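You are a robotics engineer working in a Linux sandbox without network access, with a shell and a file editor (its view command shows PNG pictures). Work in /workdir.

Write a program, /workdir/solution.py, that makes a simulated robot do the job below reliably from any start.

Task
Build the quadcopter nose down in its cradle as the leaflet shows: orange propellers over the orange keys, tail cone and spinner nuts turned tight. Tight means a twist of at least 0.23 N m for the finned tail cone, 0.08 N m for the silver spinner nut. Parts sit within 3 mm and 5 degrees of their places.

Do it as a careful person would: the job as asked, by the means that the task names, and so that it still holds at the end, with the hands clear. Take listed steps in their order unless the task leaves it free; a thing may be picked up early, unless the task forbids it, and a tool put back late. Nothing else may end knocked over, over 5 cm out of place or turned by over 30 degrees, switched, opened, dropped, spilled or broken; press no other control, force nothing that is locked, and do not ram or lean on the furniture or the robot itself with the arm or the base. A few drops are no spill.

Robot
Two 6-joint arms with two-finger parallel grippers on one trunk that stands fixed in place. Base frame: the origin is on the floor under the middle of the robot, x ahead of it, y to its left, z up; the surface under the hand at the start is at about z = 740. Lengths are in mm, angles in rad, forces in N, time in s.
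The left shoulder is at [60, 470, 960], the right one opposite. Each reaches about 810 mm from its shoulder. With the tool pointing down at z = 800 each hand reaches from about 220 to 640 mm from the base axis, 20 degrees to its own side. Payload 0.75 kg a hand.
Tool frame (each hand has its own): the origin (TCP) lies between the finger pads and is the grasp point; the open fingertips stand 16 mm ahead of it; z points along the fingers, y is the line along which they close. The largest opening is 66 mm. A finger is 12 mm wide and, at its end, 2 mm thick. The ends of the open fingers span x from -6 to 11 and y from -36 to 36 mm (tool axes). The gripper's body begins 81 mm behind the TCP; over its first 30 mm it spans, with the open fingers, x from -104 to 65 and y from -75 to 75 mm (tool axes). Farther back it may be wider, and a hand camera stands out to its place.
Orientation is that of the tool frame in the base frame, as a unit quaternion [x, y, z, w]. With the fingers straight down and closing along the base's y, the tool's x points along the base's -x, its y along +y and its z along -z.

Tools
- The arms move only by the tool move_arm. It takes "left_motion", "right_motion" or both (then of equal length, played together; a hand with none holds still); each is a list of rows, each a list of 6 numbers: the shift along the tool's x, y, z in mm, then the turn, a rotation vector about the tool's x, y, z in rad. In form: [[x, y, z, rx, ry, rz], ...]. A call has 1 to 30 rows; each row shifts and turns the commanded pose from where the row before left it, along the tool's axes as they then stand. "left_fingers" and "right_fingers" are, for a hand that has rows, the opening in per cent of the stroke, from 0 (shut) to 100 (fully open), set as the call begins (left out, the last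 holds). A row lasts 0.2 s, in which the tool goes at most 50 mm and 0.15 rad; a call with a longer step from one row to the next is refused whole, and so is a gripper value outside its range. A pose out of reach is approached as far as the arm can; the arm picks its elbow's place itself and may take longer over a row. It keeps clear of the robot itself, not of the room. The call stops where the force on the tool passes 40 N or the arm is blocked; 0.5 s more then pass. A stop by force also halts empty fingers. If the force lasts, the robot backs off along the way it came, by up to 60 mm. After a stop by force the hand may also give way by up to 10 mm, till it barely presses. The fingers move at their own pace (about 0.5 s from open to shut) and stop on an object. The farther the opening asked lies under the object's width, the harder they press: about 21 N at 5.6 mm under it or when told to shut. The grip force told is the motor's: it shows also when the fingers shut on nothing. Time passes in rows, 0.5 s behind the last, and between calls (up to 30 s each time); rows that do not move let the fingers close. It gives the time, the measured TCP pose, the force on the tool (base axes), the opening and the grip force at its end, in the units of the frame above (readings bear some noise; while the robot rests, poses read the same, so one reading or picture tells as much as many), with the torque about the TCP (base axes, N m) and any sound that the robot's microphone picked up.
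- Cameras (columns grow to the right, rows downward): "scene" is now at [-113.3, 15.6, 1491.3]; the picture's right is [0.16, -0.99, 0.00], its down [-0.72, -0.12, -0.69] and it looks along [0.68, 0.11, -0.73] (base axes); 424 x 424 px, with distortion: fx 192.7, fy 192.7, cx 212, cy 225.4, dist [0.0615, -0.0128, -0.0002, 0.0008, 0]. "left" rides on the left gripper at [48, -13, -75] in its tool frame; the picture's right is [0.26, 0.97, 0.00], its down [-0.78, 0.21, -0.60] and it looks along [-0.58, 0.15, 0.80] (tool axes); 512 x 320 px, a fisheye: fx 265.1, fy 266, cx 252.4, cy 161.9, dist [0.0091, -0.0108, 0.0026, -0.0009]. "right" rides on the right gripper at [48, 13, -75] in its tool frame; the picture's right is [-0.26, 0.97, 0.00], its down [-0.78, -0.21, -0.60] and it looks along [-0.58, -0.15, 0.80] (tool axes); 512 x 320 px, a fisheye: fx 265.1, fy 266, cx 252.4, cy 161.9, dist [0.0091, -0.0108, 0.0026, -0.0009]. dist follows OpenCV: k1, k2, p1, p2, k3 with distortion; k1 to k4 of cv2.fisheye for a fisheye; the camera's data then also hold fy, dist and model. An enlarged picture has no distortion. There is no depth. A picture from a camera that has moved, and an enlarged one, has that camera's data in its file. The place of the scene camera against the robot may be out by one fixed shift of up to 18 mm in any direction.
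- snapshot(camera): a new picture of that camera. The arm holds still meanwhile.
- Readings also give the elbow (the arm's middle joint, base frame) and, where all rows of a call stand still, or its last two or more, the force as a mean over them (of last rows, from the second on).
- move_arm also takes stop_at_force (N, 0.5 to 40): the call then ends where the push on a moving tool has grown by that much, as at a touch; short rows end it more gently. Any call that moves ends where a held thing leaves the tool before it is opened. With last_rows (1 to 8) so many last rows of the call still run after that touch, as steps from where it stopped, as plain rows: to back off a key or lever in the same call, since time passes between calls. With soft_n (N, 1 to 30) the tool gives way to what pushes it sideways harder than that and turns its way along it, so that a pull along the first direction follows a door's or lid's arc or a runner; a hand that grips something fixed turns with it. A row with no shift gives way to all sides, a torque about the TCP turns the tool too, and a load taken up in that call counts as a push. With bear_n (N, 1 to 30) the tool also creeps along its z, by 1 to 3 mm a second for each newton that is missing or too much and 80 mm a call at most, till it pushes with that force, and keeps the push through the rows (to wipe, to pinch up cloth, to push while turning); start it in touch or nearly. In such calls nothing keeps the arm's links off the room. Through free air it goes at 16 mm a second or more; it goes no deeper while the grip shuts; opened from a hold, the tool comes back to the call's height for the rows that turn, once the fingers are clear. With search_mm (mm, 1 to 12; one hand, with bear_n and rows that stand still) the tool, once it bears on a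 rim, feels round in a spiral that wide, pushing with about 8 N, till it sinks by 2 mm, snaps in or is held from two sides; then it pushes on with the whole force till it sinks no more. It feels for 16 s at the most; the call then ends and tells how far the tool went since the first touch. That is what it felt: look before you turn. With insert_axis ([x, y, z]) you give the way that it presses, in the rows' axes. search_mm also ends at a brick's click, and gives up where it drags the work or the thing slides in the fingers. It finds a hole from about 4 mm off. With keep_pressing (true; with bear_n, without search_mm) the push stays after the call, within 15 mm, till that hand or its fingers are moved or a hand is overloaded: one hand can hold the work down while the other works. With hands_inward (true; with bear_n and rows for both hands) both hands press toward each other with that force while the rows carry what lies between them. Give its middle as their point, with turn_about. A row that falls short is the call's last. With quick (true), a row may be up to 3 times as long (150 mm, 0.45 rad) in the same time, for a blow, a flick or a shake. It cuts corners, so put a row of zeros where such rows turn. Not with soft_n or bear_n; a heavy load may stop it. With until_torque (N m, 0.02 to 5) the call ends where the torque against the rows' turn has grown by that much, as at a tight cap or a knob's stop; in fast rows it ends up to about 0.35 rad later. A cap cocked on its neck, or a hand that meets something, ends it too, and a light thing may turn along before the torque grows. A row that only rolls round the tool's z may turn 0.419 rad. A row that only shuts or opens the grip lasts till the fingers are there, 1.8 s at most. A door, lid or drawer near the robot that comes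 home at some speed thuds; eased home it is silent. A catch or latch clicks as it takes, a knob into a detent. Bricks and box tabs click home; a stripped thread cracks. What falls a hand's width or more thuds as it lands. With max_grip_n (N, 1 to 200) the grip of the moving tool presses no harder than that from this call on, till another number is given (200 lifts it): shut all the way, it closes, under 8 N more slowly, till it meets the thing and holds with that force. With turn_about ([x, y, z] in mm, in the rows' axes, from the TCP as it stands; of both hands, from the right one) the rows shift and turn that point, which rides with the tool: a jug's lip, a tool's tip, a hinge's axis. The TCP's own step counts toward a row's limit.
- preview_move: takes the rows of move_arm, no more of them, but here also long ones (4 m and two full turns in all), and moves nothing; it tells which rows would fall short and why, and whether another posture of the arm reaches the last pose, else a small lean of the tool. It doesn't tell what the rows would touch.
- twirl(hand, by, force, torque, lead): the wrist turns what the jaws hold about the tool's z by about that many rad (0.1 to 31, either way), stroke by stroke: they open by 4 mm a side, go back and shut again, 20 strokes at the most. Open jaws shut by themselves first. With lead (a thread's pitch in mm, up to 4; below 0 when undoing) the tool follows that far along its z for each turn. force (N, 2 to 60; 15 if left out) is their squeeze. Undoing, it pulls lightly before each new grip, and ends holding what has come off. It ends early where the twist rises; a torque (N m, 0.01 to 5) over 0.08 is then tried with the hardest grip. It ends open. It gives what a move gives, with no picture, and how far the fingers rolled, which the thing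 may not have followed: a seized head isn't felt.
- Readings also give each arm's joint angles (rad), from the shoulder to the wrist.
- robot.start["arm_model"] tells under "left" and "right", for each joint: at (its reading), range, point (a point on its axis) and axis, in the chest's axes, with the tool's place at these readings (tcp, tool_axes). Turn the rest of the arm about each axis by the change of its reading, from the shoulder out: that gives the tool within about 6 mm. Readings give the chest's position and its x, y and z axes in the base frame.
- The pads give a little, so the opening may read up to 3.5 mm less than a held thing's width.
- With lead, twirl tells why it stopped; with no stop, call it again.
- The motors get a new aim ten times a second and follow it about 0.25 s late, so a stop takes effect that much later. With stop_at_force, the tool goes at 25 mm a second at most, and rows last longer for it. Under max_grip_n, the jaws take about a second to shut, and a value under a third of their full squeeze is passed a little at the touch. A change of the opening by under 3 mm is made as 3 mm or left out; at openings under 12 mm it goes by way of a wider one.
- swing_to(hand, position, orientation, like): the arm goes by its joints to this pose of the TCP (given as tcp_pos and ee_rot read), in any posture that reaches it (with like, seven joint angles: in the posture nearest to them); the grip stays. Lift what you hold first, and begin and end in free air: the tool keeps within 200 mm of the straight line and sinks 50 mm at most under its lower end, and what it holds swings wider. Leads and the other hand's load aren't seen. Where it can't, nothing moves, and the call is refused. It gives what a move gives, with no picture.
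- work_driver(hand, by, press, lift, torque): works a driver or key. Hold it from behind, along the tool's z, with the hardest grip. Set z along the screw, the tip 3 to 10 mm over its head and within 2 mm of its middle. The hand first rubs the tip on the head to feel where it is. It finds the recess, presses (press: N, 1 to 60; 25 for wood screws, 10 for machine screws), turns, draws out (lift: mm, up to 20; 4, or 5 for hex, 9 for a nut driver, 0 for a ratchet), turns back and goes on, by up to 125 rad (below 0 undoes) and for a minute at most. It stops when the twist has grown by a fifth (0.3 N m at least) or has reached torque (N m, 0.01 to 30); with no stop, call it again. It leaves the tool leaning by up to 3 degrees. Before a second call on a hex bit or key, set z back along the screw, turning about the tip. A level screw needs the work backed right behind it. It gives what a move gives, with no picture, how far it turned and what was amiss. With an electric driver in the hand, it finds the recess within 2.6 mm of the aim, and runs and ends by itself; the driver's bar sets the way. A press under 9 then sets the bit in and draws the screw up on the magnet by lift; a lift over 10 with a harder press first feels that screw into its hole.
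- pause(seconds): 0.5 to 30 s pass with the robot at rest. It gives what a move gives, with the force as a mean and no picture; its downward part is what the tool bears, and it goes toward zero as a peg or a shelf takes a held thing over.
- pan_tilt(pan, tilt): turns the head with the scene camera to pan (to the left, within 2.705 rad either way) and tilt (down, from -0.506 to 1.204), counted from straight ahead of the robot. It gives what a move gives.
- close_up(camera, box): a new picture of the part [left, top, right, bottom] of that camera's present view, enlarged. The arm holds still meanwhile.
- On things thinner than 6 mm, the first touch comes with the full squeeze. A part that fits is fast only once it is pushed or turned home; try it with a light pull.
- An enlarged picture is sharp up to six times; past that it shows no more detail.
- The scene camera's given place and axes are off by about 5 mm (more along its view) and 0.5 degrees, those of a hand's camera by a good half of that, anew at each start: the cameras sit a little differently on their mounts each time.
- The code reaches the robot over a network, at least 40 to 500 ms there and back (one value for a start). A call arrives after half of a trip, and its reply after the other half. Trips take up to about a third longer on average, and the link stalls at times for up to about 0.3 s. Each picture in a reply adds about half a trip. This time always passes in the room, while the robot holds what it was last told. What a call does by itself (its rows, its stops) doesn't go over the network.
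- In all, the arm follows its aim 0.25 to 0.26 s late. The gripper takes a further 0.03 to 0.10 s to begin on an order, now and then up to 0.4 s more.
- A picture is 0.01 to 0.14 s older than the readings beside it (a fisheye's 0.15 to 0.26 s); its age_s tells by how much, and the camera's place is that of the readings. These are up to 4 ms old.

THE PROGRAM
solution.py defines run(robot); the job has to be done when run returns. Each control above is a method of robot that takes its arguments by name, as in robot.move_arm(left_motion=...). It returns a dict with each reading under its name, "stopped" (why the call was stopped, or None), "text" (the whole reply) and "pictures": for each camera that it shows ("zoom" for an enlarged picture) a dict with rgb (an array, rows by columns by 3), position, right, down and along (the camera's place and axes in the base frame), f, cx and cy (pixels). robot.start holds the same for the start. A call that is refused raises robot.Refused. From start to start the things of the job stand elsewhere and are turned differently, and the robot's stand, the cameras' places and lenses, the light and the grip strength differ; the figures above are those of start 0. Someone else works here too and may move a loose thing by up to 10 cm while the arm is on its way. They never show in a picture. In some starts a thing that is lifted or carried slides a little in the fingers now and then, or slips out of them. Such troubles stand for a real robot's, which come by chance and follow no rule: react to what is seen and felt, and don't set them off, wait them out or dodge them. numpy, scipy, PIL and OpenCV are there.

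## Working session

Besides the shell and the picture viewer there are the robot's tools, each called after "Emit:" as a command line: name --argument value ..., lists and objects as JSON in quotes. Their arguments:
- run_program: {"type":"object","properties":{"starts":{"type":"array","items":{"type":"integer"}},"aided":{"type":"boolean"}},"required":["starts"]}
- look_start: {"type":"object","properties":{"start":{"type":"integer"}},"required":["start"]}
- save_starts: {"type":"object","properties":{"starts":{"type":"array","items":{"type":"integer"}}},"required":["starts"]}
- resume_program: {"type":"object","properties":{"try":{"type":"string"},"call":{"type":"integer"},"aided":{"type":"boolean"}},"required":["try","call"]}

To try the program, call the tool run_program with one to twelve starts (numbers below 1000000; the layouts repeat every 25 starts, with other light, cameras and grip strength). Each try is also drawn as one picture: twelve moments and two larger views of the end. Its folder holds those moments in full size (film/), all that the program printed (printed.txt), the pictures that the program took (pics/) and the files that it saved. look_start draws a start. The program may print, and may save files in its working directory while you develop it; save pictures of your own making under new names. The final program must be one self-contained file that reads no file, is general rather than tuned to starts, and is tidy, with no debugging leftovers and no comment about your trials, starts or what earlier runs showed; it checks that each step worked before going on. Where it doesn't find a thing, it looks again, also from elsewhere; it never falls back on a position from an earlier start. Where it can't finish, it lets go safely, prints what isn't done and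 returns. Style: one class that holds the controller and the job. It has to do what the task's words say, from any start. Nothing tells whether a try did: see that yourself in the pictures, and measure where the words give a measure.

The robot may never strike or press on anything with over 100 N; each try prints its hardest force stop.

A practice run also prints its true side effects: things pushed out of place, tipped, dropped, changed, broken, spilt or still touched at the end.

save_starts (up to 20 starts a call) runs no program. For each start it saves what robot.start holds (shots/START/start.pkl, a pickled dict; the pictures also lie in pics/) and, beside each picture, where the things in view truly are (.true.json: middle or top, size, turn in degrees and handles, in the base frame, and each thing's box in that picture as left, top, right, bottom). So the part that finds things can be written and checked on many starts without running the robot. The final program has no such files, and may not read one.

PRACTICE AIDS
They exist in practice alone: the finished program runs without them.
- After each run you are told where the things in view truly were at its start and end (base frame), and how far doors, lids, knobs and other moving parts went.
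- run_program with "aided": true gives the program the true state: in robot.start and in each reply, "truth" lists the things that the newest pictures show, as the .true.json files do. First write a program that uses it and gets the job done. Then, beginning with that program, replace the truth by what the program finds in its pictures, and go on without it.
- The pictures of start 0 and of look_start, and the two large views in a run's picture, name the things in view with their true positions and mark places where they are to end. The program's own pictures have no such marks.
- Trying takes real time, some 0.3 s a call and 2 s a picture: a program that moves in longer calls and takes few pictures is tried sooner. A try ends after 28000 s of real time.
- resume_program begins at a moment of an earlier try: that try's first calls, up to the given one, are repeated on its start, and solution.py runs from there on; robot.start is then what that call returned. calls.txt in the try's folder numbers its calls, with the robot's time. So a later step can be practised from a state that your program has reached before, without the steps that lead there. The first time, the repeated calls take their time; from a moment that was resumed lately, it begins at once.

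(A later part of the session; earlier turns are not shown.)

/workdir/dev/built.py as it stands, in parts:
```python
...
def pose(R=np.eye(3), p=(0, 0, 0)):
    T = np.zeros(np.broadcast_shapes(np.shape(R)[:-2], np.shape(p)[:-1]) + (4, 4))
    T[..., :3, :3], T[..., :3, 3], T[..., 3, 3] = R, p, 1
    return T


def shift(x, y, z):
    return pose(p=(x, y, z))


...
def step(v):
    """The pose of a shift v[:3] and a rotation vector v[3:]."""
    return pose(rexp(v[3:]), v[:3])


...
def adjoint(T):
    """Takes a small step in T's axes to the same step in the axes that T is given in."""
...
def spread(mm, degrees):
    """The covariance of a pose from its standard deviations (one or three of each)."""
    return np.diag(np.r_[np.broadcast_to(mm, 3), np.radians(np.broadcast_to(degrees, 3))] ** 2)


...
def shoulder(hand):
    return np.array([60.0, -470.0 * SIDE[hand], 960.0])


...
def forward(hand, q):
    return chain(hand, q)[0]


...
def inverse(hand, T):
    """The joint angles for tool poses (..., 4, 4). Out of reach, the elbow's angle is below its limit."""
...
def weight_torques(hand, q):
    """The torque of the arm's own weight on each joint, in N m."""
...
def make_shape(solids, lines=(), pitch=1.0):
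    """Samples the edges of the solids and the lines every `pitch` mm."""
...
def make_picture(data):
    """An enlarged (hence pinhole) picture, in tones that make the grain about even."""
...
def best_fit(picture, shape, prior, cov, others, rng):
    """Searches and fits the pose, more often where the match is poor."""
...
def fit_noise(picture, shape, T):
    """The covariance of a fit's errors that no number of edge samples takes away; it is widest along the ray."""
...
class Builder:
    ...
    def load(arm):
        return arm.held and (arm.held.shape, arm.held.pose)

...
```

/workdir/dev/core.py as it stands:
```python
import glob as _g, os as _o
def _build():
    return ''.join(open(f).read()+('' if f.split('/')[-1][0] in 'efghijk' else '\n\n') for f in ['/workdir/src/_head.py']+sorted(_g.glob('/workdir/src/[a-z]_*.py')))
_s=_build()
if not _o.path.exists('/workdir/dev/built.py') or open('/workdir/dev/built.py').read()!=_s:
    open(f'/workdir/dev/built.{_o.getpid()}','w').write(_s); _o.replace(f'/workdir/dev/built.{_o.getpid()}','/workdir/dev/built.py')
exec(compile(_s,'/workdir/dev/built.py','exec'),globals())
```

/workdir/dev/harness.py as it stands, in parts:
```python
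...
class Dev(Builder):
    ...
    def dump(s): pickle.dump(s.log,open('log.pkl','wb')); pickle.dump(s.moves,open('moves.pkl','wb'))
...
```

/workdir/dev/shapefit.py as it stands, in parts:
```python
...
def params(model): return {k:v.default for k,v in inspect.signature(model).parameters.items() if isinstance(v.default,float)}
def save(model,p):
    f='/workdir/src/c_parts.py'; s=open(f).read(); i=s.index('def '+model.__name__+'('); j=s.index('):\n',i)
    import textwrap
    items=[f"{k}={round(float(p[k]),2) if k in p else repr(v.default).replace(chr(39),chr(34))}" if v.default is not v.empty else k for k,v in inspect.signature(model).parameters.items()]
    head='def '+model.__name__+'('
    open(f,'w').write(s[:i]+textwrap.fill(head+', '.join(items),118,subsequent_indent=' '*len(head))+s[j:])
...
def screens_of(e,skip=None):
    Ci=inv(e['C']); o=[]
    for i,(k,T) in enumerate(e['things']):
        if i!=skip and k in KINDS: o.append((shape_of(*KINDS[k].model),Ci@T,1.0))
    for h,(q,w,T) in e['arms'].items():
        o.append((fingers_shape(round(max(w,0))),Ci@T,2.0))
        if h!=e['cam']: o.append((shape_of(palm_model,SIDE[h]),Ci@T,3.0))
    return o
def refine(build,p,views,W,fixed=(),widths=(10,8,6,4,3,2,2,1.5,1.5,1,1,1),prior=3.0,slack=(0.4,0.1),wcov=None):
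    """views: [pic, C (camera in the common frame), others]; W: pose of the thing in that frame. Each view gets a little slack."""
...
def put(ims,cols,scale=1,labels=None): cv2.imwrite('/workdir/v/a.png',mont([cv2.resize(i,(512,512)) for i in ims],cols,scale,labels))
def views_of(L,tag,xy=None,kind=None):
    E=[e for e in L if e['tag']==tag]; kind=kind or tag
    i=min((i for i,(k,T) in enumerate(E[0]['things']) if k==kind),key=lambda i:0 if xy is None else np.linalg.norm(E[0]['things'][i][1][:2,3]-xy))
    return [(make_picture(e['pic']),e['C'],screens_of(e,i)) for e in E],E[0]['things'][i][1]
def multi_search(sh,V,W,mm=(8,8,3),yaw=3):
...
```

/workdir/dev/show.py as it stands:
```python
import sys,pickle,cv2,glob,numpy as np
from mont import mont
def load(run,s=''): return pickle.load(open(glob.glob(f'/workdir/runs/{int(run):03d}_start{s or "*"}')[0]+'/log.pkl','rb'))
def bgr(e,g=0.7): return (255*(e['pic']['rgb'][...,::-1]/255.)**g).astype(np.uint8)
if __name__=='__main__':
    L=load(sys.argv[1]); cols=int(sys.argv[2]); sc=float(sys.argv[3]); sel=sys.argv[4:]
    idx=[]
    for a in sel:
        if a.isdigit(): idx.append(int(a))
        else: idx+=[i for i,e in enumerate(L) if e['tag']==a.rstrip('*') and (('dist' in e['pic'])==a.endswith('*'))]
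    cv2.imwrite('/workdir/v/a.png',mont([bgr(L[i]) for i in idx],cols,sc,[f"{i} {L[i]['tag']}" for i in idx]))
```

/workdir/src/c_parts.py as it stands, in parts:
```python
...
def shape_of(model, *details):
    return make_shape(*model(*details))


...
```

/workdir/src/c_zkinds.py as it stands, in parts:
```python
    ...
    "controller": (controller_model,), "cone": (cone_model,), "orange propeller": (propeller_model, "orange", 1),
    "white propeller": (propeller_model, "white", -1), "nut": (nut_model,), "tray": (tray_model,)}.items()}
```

View /workdir/v/a.png

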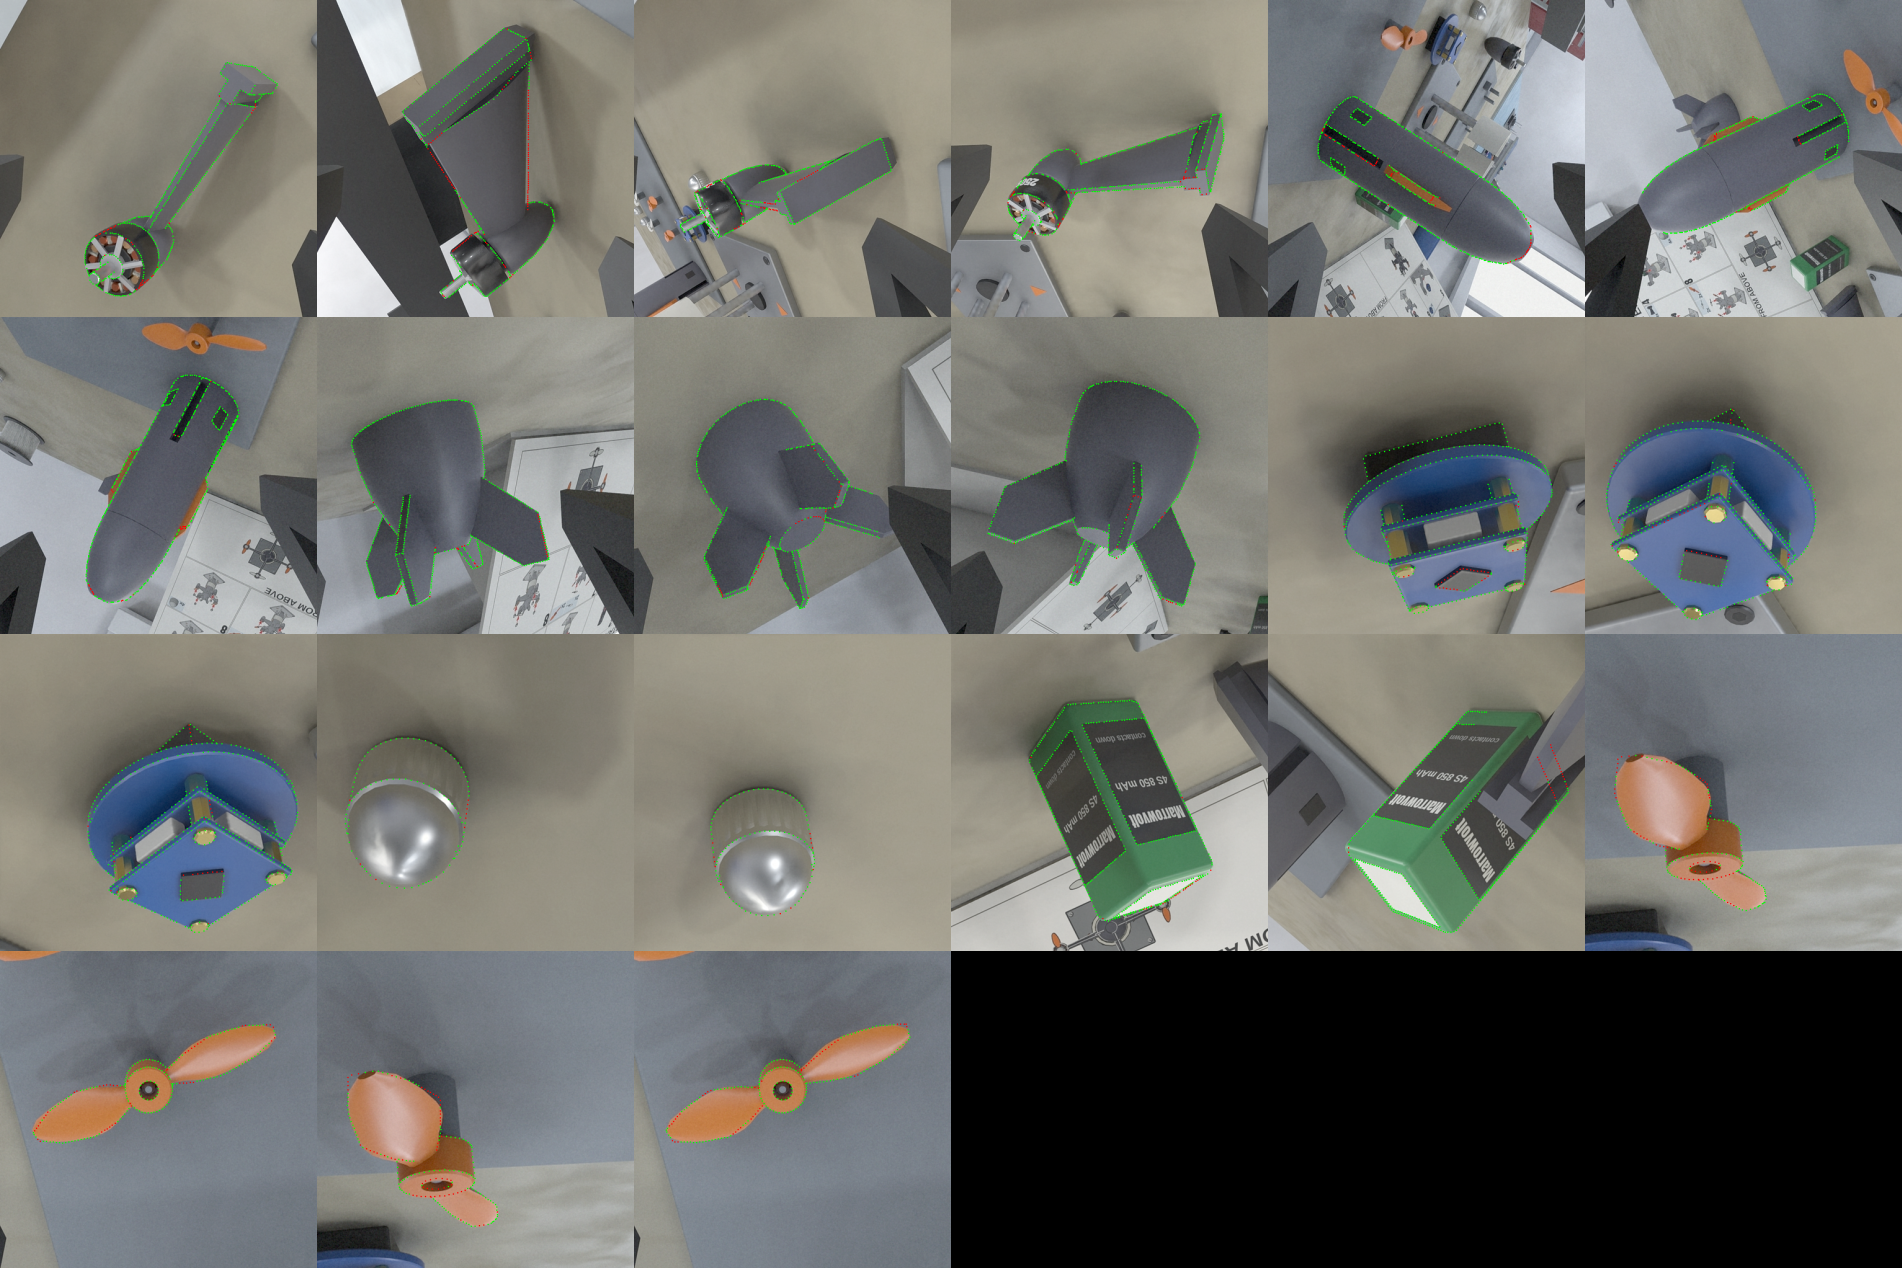

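```bash
cd /workdir/dev; cat > t3.py <<'E'
from shapefit import *
R=pickle.load(open('/tmp/R.pkl','rb'))
R['wing'].update(foot=-50.0,bevel=4.0,inset=1.2,neck_foot=-45.0)
for k,m in (('wing',wing_model),('fuselage',fuselage_model),('cone',cone_model),('controller',controller_model),('nut',nut_model),('pack',pack_model),(('propeller',1),propeller_model)): save(m,R[k])
E
python3 t3.py; cat > t4.py <<'E'
from shapefit import *
L=load(10)+load(12); ck=pickle.load(open('/workdir/runs/010_start0/ck_cal.pkl','rb')); M={a.hand:a.mount for a in ck['arms']}
D=[]
for tag,xy in (('cal',None),('wing',(306,296)),('fuselage',None),('cone',None),('controller',None),('nut',(319,125)),('pack',None),('orange propeller',(353,-62)),('cradle',None)):
    kind='cradle' if tag=='cal' else tag; sh=shape_of(*KINDS[kind].model)
    V,W0=views_of(L,tag,xy,kind); E=[e for e in L if e['tag']==tag]
    if kind!='cradle': W=multi_search(sh,V,shift(10,3,2)@W0,(3,3,2))
    else: W=W0=[T for k,T in L[-1]['things'] if k=='cradle'][0]
    for n,((p,C,o),e) in enumerate(zip(V,E)):
        if e['cam']=='scene': continue
        f=best_fit(p,sh,inv(C)@W,spread(12,4) if tag=='cal' and n in(1,2,7,8) else spread(2,1),o,rng)
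        if f and f.quality>0.55:
            N=fit_noise(p,sh,f.pose); H=np.linalg.inv(np.eye(6)+f.information@N)@f.information
            D.append(dict(kind=kind,hand=e['cam'],q=inverse(e['cam'],p.told@inv(M[e['cam']])),Z=f.pose,H=H,W=W,W0=W0,M=M[e['cam']]))
print(len(D)); pickle.dump(D,open('/tmp/D.pkl','wb'))
E
python3 t4.py; cat > t5.py <<'E'
from shapefit import *
from scipy.optimize import least_squares
D=pickle.load(open('/tmp/D.pkl','rb')); kinds=sorted({d['kind'] for d in D})
for d in D:
    C=np.linalg.inv(d['H']+1e-3*np.eye(6)); A=adjoint(inv(inv(d['M']@d['Z']))) ; A=adjoint(inv(d['M']@d['Z'])); C=C+A@spread(.25,.05)@A.T
    d['S']=np.linalg.cholesky(np.linalg.inv(C)).T; d['tau']=weight_torques(d['hand'],d['q'])
def fk(h,q,x):
    q=np.array(q); s=SIDE[h]
    T=pose(p=shoulder(h))@step(x[:6])@pose(rz(s*q[0]))@pose(ry(q[1]))@shift(60,0,300+x[6])@pose(ry(q[2]-np.pi/2))@shift(300+x[7],0,0)@pose(rx(s*q[3])@ry(q[4])@rx(s*q[5]))@shift(WRIST_TO_TCP,0,0)@pose(ry(np.pi/2))
    return T
def solve(base=1e-3,tilt=1e-6,links=1e-3,comp=1,free=30,label=''):
    n=26; sd=np.r_[np.radians([1.5,1,1,4,4,4]),np.radians([.03,.05,.15,.15])*comp,[base]*3,[tilt]*3,[links]*2,[3]*3,[.004]*3,1,1]
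    sd=np.r_[sd,sd,np.tile([free,free,free,.1,.1,.1],len(kinds))]
    def res(u,show=False):
        x=u*sd; out=[]; raw=[]
        for d in D:
            a=x[n*(d['hand']=='right'):][:n]; q=d['q']+a[:6]+np.r_[0,a[6:10]*d['tau'][1:5],0]
            C=fk(d['hand'],q,a[10:18])@d['M']@step(a[18:24]); W=d['W']@step(x[2*n+6*kinds.index(d['kind']):][:6])
            g=gap(d['Z'],inv(C)@W); out.append(d['S']@g)
        return np.r_[np.ravel(out),u]
    o=least_squares(res,np.zeros(len(sd)),max_nfev=6,loss='soft_l1',f_scale=2); x=o.x*sd
    print(label,'cost',round(o.cost,1),'rms',res(o.x)[:6*len(D)].std().round(2))
    for k in (0,1): a=x[n*k:][:n]; print('  ',np.degrees(a[:6]),np.degrees(a[6:10]),a[10:13],np.degrees(a[13:16]),a[16:18],a[18:21])
    print('  ',' '.join(f"{k[:5]}{(lambda W:W[:3,3]-d['W0'][:3,3])(d['W']@step(x[2*n+6*i:][:6])).round(1)}" for i,k in enumerate(kinds) for d in [[d for d in D if d['kind']==k][0]]))
    d=[d for d in D if d['kind']=='cradle'][0]; print('   cradle',(d['W']@step(x[2*n+6*kinds.index('cradle'):][:6]))[:3,2:].T.round(4).tolist())
solve(label='plain'); solve(comp=10,label='comp'); solve(base=5,tilt=.01,label='base'); solve(links=5,label='links'); solve(5,.01,5,10,label='all')
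E
python3 t5.py
```

```text
offset [-1.51 -1.08  3.39] 0.5
offset [1.96 1.22 0.47] 1.1
offset [1.62 1.38 2.82] -0.1
offset [ 0.19 -0.19  0.33] 0.4
offset [-0.86 -0.21 -0.21] 0.8
offset [ 0.7   1.24 -0.96] -0.4
offset [ 2.   -0.51  1.2 ] -1.1
59
plain cost 1308.8 rms 4.35
   [ 0.   -0.14 -0.12 -1.29 -1.89 -0.64] [-0. -0.  0.  0.] [-0.  0.  0.] [-0. -0.  0.] [0. 0.] [-0.49  0.48 -0.09]
   [-0.71 -0.12 -0.14  3.08 -3.37  1.39] [-0. -0.  0.  0.] [ 0. -0.  0.] [ 0. -0. -0.] [0. 0.] [-0.35  0.05 -0.17]
   cone[11.4  8.8  4.4] contr[ 9.3  1.3 -0.9] cradl[ 0.1  1.3 -2.1] fusel[9.8 7.9 2. ] nut[10.5  1.4 -2.1] orang[10.   1.9  0.8] pack[ 9.8  3.  -1.4] wing[6.8 2.1 5.1]
   cradle [[-0.0057, 0.0023, 1.0], [449.415, 154.2397, 737.759]]
comp cost 1161.9 rms 3.92
   [ 0.01 -0.08 -0.08 -1.34 -1.48 -0.64] [-0.05 -0.06 -0.01  0.03] [-0.  0.  0.] [-0. -0. -0.] [0. 0.] [-0.29  0.4  -0.01]
   [-0.62 -0.03 -0.1   3.17 -3.29  1.36] [-0.02 -0.09  0.07  0.06] [ 0. -0. -0.] [-0.  0. -0.] [0. 0.] [-0.3   0.02 -0.11]
   cone[8.7 7.7 5.3] contr[ 9.6  1.1 -0.8] cradl[0.1 1.5 0.5] fusel[8.7 6.  4. ] nut[10.7  1.2  0.5] orang[9.8 3.3 2.6] pack[8.7 4.4 0.2] wing[5.5 1.6 4.3]
   cradle [[-0.0063, 0.0014, 1.0], [449.45, 154.4701, 740.392]]
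base cost 864.2 rms 3.19
   [-0.   -0.14 -0.12 -1.24 -1.81 -0.65] [-0. -0.  0.  0.] [-0.12  0.16  0.33] [-0.02 -0.02  0.  ] [0. 0.] [-0.45  0.47 -0.08]
   [-0.61 -0.14 -0.17  3.2  -3.59  1.37] [-0. -0.  0.  0.] [ 0.35 -0.21  0.11] [ 0.02 -0.02 -0.09] [0. 0.] [-0.34  0.07 -0.16]
   cone[10.3  7.7  3.2] contr[ 9.6  1.4 -0.7] cradl[ 0.2  0.9 -1.8] fusel[9.6 6.1 1.9] nut[10.4  1.2 -1.4] orang[10.6  1.9  1.1] pack[10.   3.5 -1. ] wing[5.2 1.9 4.1]
   cradle [[-0.0057, 0.0018, 1.0], [449.6015, 153.897, 738.0479]]
links cost 899.6 rms 3.26
   [ 0.01 -0.14 -0.11 -1.22 -1.79 -0.65] [-0. -0.  0.  0.] [-0.  0.  0.] [-0. -0. -0.] [0.25 0.02] [-0.49  0.48 -0.08]
   [-0.71 -0.15 -0.17  3.2  -3.55  1.38] [-0. -0.  0.  0.] [ 0. -0.  0.] [ 0. -0. -0.] [0.18 0.26] [-0.37  0.07 -0.17]
   cone[10.3  8.3  2.9] contr[ 9.5  1.3 -1. ] cradl[ 0.1  0.9 -2. ] fusel[9.3 7.6 1.7] nut[10.5  1.3 -1.9] orang[10.2  2.6  0.8] pack[10.1  3.2 -1.5] wing[6.9 2.3 4.6]
   cradle [[-0.0053, 0.0019, 1.0], [449.4559, 153.855, 737.8179]]
all cost 1157.5 rms 3.91
   [-0.   -0.07 -0.07 -1.34 -1.5  -0.63] [-0.04 -0.06 -0.01  0.03] [-0.03  0.09  0.17] [-0.01 -0.01  0.  ] [0.22 0.05] [-0.26  0.37 -0.  ]
   [-0.55 -0.03 -0.1   3.18 -3.23  1.34] [-0.03 -0.09  0.07  0.05] [ 0.34 -0.18 -0.08] [-0.    0.   -0.08] [0.11 0.38] [-0.26  0.01 -0.12]
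   cone[9.1 7.6 5.3] contr[ 8.5  1.  -0.3] cradl[0.4 1.3 0.6] fusel[9.1 5.8 4.1] nut[10.9  1.3  0.7] orang[10.4  3.   2.5] pack[9.  4.5 0.4] wing[5.8 1.8 4.4]
   cradle [[-0.0057, 0.0014, 1.0], [449.7479, 154.293, 740.4291]]
```

```bash
cd /workdir/dev; python3 - <<'E'
s=open('t5.py').read()
s=s.replace("o=least_squares(res,np.zeros(len(sd)),max_nfev=6,loss='soft_l1',f_scale=2); x=o.x*sd","""u=np.zeros(len(sd))
    for it in range(6):
        r=res(u)
        if it in(0,2): J=np.array([(res(u+1e-4*e)-r)/1e-4 for e in np.eye(len(u))]).T
        w=1/np.sqrt(1+(r/3)**2) if it>1 else np.ones(len(r)); u-=np.linalg.solve(J.T@(J*w[:,None]),J.T@(w*r))
    o=SimpleNamespace(x=u,cost=(res(u)**2).sum()); x=u*sd""")
open('t5.py','w').write(s)
E
python3 t5.py
```

```text
plain cost 657.8 rms 1.35
   [-0.31  0.29 -0.1  -1.21 -1.75 -0.89] [-0.02 -0.02  0.15  0.05] [-0.  0. -0.] [ 0. -0.  0.] [ 0. -0.] [-0.95  4.03 -1.63]
   [-0.86 -0.25 -0.38  3.19 -3.74  1.47] [0.02 0.02 0.02 0.01] [ 0. -0.  0.] [-0.  0. -0.] [-0. -0.] [-1.34  0.46 -0.05]
   cone[12.5  4.4  2.8] contr[11.2  3.4  0.5] cradl[ 1.3  1.1 -1.7] fusel[13.   4.5  0.4] nut[10.2  3.5  0. ] orang[13.2  3.1  1.2] pack[11.6  5.5 -0.5] wing[9.2 2.7 4.4]
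   cradle [[-0.0016, 0.0002, 1.0], [450.6411, 154.042, 738.1914]]
comp cost 655.0 rms 1.35
   [-0.3   0.34 -0.11 -1.21 -1.74 -0.89] [-0.02 -0.02  0.24  0.12] [-0.  0. -0.] [ 0. -0.  0.] [ 0. -0.] [-0.95  3.91 -1.53]
   [-0.86 -0.26 -0.38  3.18 -3.75  1.48] [0.02 0.02 0.04 0.03] [ 0. -0.  0.] [ 0.  0. -0.] [-0. -0.] [-1.33  0.42 -0.01]
   cone[12.4  4.3  2.5] contr[11.2  3.4  0.3] cradl[ 1.2  1.  -1.9] fusel[12.9  4.4  0.2] nut[10.2  3.5 -0.2] orang[13.2  3.1  1. ] pack[11.5  5.5 -0.7] wing[9.2 2.7 4.2]
   cradle [[-0.0014, 0.0002, 1.0], [450.5936, 154.0128, 737.9173]]
base cost 652.8 rms 1.35
   [-0.26  0.21 -0.06 -1.2  -1.74 -0.87] [-0.02 -0.03  0.12  0.04] [-0.25  0.16 -0.06] [ 0.14 -0.09  0.04] [ 0. -0.] [-0.93  4.06 -1.68]
   [-0.72 -0.24 -0.44  3.18 -3.73  1.47] [ 0.01  0.   -0.03 -0.02] [-0.   -0.41  0.42] [-0.09  0.08 -0.1 ] [-0. -0.] [-1.3   0.02  0.23]
   cone[12.9  4.6  3.1] contr[11.3  4.   0.4] cradl[ 1.3  1.6 -1.3] fusel[13.2  4.7  0.4] nut[10.2  4.1  0. ] orang[13.2  3.3  1.1] pack[11.6  6.  -0.1] wing[9.2 3.2 4.7]
   cradle [[-0.0029, -0.0014, 1.0], [450.6787, 154.5958, 738.5041]]
links cost 656.2 rms 1.35
   [-0.15  0.31 -0.12 -1.21 -1.75 -0.87] [-0.02 -0.02  0.13  0.04] [-0. -0. -0.] [ 0. -0.  0.] [0.89 0.74] [-0.97  3.57 -0.91]
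   [-0.95 -0.13 -0.43  3.18 -3.74  1.48] [0.01 0.01 0.02 0.03] [0. 0. 0.] [-0.  0. -0.] [-0.84 -0.88] [-1.29  0.86 -0.67]
   cone[11.5  2.5  2.7] contr[10.9  1.4  0.1] cradl[ 1.5 -0.9 -1.9] fusel[12.7  2.9  0.1] nut[ 9.9  1.8 -0.4] orang[13.2  1.8  1.2] pack[11.8  3.  -0.8] wing[9.3 1.5 4.1]
   cradle [[-0.0017, 0.0004, 1.0], [450.8368, 152.0971, 737.9941]]
all cost 649.6 rms 1.35
   [-0.2   0.34 -0.09 -1.2  -1.72 -0.87] [-0.03 -0.04  0.18  0.07] [-0.44 -0.62  0.14] [ 0.15 -0.09  0.03] [ 0.52 -0.11] [-0.92  3.79 -1.34]
   [-0.79 -0.33 -0.38  3.18 -3.72  1.47] [ 0.01 -0.01 -0.08 -0.05] [0.27 0.67 0.14] [-0.15  0.09 -0.11] [-1.16 -1.11] [-1.31  0.71 -0.79]
   cone[11.6  3.5  3.7] contr[11.   2.4  0.7] cradl[ 1.2  0.1 -1.1] fusel[12.7  3.7  0.7] nut[10.   2.6  0.3] orang[13.1  2.5  1.6] pack[11.6  4.2  0.3] wing[9.  2.  4.9]
   cradle [[-0.0034, -0.0013, 1.0], [450.5693, 153.047, 738.787]]
```

```bash
cd /workdir/dev; cat > t6.py <<'E'
from shapefit import *
import shapefit
L=load(10)+load(12); ck=pickle.load(open('/workdir/runs/010_start0/ck_cal.pkl','rb')); M={a.hand:a.mount for a in ck['arms']}
L=[e for e in L if e['cam']!='scene']
for e in L: e['p']=make_picture(e['pic']); e['q']=inverse(e['cam'],e['p'].told@inv(M[e['cam']])); e['tag']={'cal':'cradle'}.get(e['tag'],e['tag'])
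cal={'left':np.r_[np.radians([-0.31,0.29,-0.1,-1.21,-1.75,-0.89]),-0.95,4.03,-1.63,0,0,0],'right':np.r_[np.radians([-0.86,-0.25,-0.38,3.19,-3.74,1.47]),-1.34,0.46,-0.05,0,0,0]}
def cam(e,cal): c=cal[e['cam']]; return forward(e['cam'],e['q']+c[:6])@M[e['cam']]@step(c[6:])
J={'cradle':((0,0),(1.3,1.1,-1.7)),'wing':((306,296),(9.2,2.7,4.4)),'fuselage':((0,0),(13,4.5,.4)),'cone':((0,0),(12.5,4.4,2.8)),'controller':((0,0),(11.2,3.4,.5)),'nut':((319,125),(10.2,3.5,0)),'pack':((0,0),(11.6,5.5,-.5)),'orange propeller':((353,-62),(13.2,3.1,1.2)),'white propeller':((354,-169),(13.2,3.1,1.2))}
TH=L[-1]['things']; W={}; IX={}; Pm={}; B={}
for k,(xy,d) in J.items():
    IX[k]=min((i for i,(kk,T) in enumerate(TH) if kk==k),key=lambda i:np.linalg.norm(TH[i][1][:2,3]-xy)); W[k]=shift(*d)@TH[IX[k]][1]
    m,*det=KINDS[k].model; B[k]=functools.partial(m,*det); Pm[k]=params(m)
def views(k):
    out=[]
    for e in L:
        if e['tag']==k:
            C=cam(e,cal); e2=dict(e); e2['things']=[(kk,shift(11,3.5,.4)@T if kk!='cradle' else T) for kk,T in e['things']]
            out.append((e['p'],C,screens_of(e2,IX[k])))
    return out
for k in J: W[k]=multi_search(make_shape(*B[k]()),views(k),W[k],(2,2,2),2)
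for rnd in range(3):
    ims=[]
    for k in J:
        if rnd==2: print(k)
        so=sys.stdout; sys.stdout=open('/dev/null','w') if rnd<2 else so
        W[k],im=refine(B[k],Pm[k],views(k),W[k],widths=(8,6,4,3,2,1.5,1,1) if rnd==0 else (3,2,1.5,1,1),slack=(0.5,0.1) if rnd==0 else (0.3,0.06),wcov=spread(1,1)); sys.stdout=so
        ims+=im[1:3] if k!='wing' else im[1:5]
    D=[]
    for k in J:
        sh=make_shape(*B[k](**Pm[k]))
        for (p,C,o),e in zip(views(k),[e for e in L if e['tag']==k]):
            f=best_fit(p,sh,inv(C)@W[k],spread(1,.6),o,rng)
            if f and f.quality>0.55:
                N=fit_noise(p,sh,f.pose); H=np.linalg.inv(np.eye(6)+f.information@N)@f.information; A=adjoint(inv(M[e['cam']]@f.pose))
                D.append((k,e,f.pose,np.linalg.cholesky(np.linalg.inv(np.linalg.inv(H+1e-3*np.eye(6))+A@PLAY@A.T)).T))
    ks=list(J); sd=np.r_[np.radians([1.5,1,1,4,4,4]),[3]*3,[.004]*3]
    def res(x):
        c={h:cal[h]+x[12*i:][:12] for i,h in enumerate(HANDS)}
        return np.r_[np.ravel([S@gap(Zm,inv(cam(e,c))@W[k]@step(x[24+6*ks.index(k):][:6])) for k,e,Zm,S in D]),c['left']/sd,c['right']/sd,x[24:]*0.3]
    x=np.zeros(24+6*len(ks)); r=res(x); Jm=np.array([(res(x+1e-5*e)-r)/1e-5 for e in np.eye(len(x))]).T
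    for it in range(4): r=res(x); w=1/np.sqrt(1+(r/3)**2); x-=np.linalg.solve(Jm.T@(Jm*w[:,None]),Jm.T@(w*r))
    r=res(x)[:6*len(D)].reshape(-1,6)
    for i,h in enumerate(HANDS): cal[h]=cal[h]+x[12*i:][:12]
    for i,k in enumerate(ks): W[k]=W[k]@step(x[24+6*i:][:6])
    print('rms',r.std().round(2),{k[:5]:float(r[[d[0]==k for d in D]].std().round(2)) for k in ks},[np.r_[np.degrees(c[:6]),c[6:9],np.degrees(c[9:])] for c in cal.values()])
pickle.dump((Pm,cal,W,M),open('cal12.pkl','wb')); put(ims,5,0.7)
E
python3 t6.py
```

```text
offset [-0.02  1.93  0.86] 0.0
offset [-0.81  0.58 -1.61] 0.4
offset [0.53 1.48 2.57] 0.9
offset [0.46 0.63 3.17] 0.2
offset [-1.13  0.88 -1.47] 0.0
offset [-0.78  0.81 -1.93] -3.1
offset [-0.63  1.51 -2.46] 0.1
offset [0.16 0.93 2.04] -1.3
offset [1.01 1.63 1.82] 2.1
rms 1.25 {'cradl': 0.96, 'wing': 1.01, 'fusel': 1.4, 'cone': 2.65, 'contr': 1.21, 'nut': 0.31, 'pack': 0.82, 'orang': 0.79, 'white': 0.78} [array([-0.39,  0.07, -0.04, -1.21, -1.78, -0.85, -1.08,  4.06, -1.67, -0.16, -0.21, -0.14]), array([-0.84,  0.02, -0.56,  3.18, -3.7 ,  1.38, -1.78,  0.23,  0.26,  0.12, -0.03, -0.  ])]
rms 1.23 {'cradl': 0.93, 'wing': 0.86, 'fusel': 1.38, 'cone': 2.66, 'contr': 1.21, 'nut': 0.35, 'pack': 0.73, 'orang': 0.78, 'white': 0.76} [array([-0.39,  0.04, -0.04, -1.21, -1.78, -0.85, -1.03,  4.04, -1.72, -0.17, -0.23, -0.15]), array([-0.84, -0.01, -0.53,  3.18, -3.71,  1.38, -1.78,  0.12,  0.38,  0.12, -0.03, -0.01])]
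cradle
plate=64.61 thick=8.72 top=111.26 bottom=71.01 outer=37.11 inner=28.69 mouth=30.62 throat=108.44 post_x=25.72 post_y=21.60 post=4.20 pad=15.93 pad_top=12.60 mark_in=41.79 mark_out=56.17 mark=8.24 screw_at=57.10 screw=4.23
Q [0.81 0.81 0.82 0.79 0.8  0.8  0.78 0.78 0.78 0.74 0.75 0.8  0.81 0.8  0.85] W [450.95 154.95 738.96] [-0. -0.  1.] maxD [0.75 0.93 0.71 0.14 0.14 0.08]
wing
back=-86.61 head_out=-82.52 neck_out=-76.59 head=6.49 neck=2.98 foot=-50.84 bevel=4.86 inset=1.96 neck_foot=-47.83 root_edge=1.67 root_thick=6.45 root_fat=-28.61 tip_top=-2.44 tip_edge=0.90 tip_thick=3.98 tip_fat=-17.66? tip_foot=-25.42 pod0=14.21 pod1=13.24 pod2=10.47 pod3=5.87 pod_tip=-38.28 can=14.42 can_foot=-0.27 can_top=15.86 boss=5.50 boss_top=17.77 shaft=2.50 shaft_top=32.06
Q [0.77 0.63 0.7  0.73 0.74 0.72 0.72 0.72] W [320.44 263.03 777.5 ] [ 0.02 -0.15  0.99] maxD [0.65 0.33 0.18 0.14 0.05 0.09]
fuselage
r0=28.01 r1=28.11 r2=27.56 r3=25.76 r4=22.41 r5=17.47 r6=6.50 key=33.08 key_thick=3.16 key_top=-50.45? key_high=-62.09 key_low=-98.55? key_foot=-100.82? slot=3.24 slot_foot=-49.92 bay=15.50? head=6.30? head_in=17.70? head_out=22.30? window=4.70 window_top=-11.42 window_foot=-24.11 lens=6.58
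Q [0.76 0.76 0.91 0.76 0.84 0.78 0.79 0.84] W [496.7  -55.57 746.4 ] [ 0. -0. -1.] maxD [1.21 0.91 0.95 0.11 0.12 0.04]
cone
r0=27.75 r1=27.83 r2=25.78 r3=20.17 r4=11.03 top=54.99 fin=1.54 root_foot=27.65 root_top=49.62 span=43.65 tip_foot=50.06 tip_top=69.68 knee=33.10 knee_top=69.77
Q [0.74 0.82 0.79 0.21 0.83 0.87] W [ 689.64 -127.87  743.35] [-0.  0.  1.] maxD [1.31 0.91 0.55 0.04 0.06 0.09]
controller
plug=14.46 disc_foot=8.26 disc=23.07 disc_top=10.54 board=13.79 low_board=15.69 board_foot=23.22 board_top=24.65 bolt_at=11.27 bolt=2.18 bolt_top=25.46 chip=6.37
Q [0.3  0.83 0.85 0.79 0.35 0.6 ] W [383.44  60.02 740.89] [0. 0. 1.] maxD [0.34 0.2  0.62 0.06 0.05 0.04]
nut
grip=8.03 grip_top=9.16 r1=7.58 r2=7.30 r3=5.39 r4=2.34? top=18.00?
Q [0.79 0.76 0.77 0.66 0.81] W [329.58 129.19 740.38] [-0.   -0.01  1.  ] maxD [0.16 0.13 0.16 0.01 0.02 0.  ]
pack
side=15.18 top=61.32 bevel=2.30 label=11.16 print_side=12.63 print_foot=8.13 print_top=48.12
Q [0.73 0.85 0.84 0.89 0.84] W [559.63  77.3  739.79] [-0. -0.  1.] maxD [0.57 0.36 0.73 0.07 0.02 0.09]
orange propeller
hub=6.85 top=6.15 bore=2.81 level=2.97 tip=38.18 half0=1.84 half1=4.90 half2=6.58 half3=4.99 half4=1.66 rise0=1.07 rise1=2.20 rise2=2.18 rise3=1.08 rise4=-0.12
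Q [0.68 0.49 0.65 0.69 0.62 0.71] W [366.7  -58.1  758.72] [-0.  0.  1.] maxD [0.69 0.38 0.36 0.01 0.03 0.02]
white propeller
hub=6.90 top=6.17 bore=2.76 level=2.89 tip=38.40 half0=2.10 half1=4.69 half2=6.54 half3=5.11 half4=2.03 rise0=1.23 rise1=2.23 rise2=2.29 rise3=0.99 rise4=-0.08
Q [0.7  0.49 0.64 0.69 0.64] W [ 368.66 -164.99  758.63] [-0.01  0.    1.  ] maxD [0.55 0.5  0.27 0.01 0.02 0.03]
rms 1.23 {'cradl': 0.94, 'wing': 0.86, 'fusel': 1.38, 'cone': 2.66, 'contr': 1.21, 'nut': 0.36, 'pack': 0.72, 'orang': 0.77, 'white': 0.76} [array([-0.39,  0.03, -0.03, -1.21, -1.79, -0.85, -1.01,  4.02, -1.73, -0.18, -0.23, -0.16]), array([-0.84, -0.03, -0.53,  3.18, -3.71,  1.38, -1.79,  0.12,  0.41,  0.13, -0.03, -0.01])]
```

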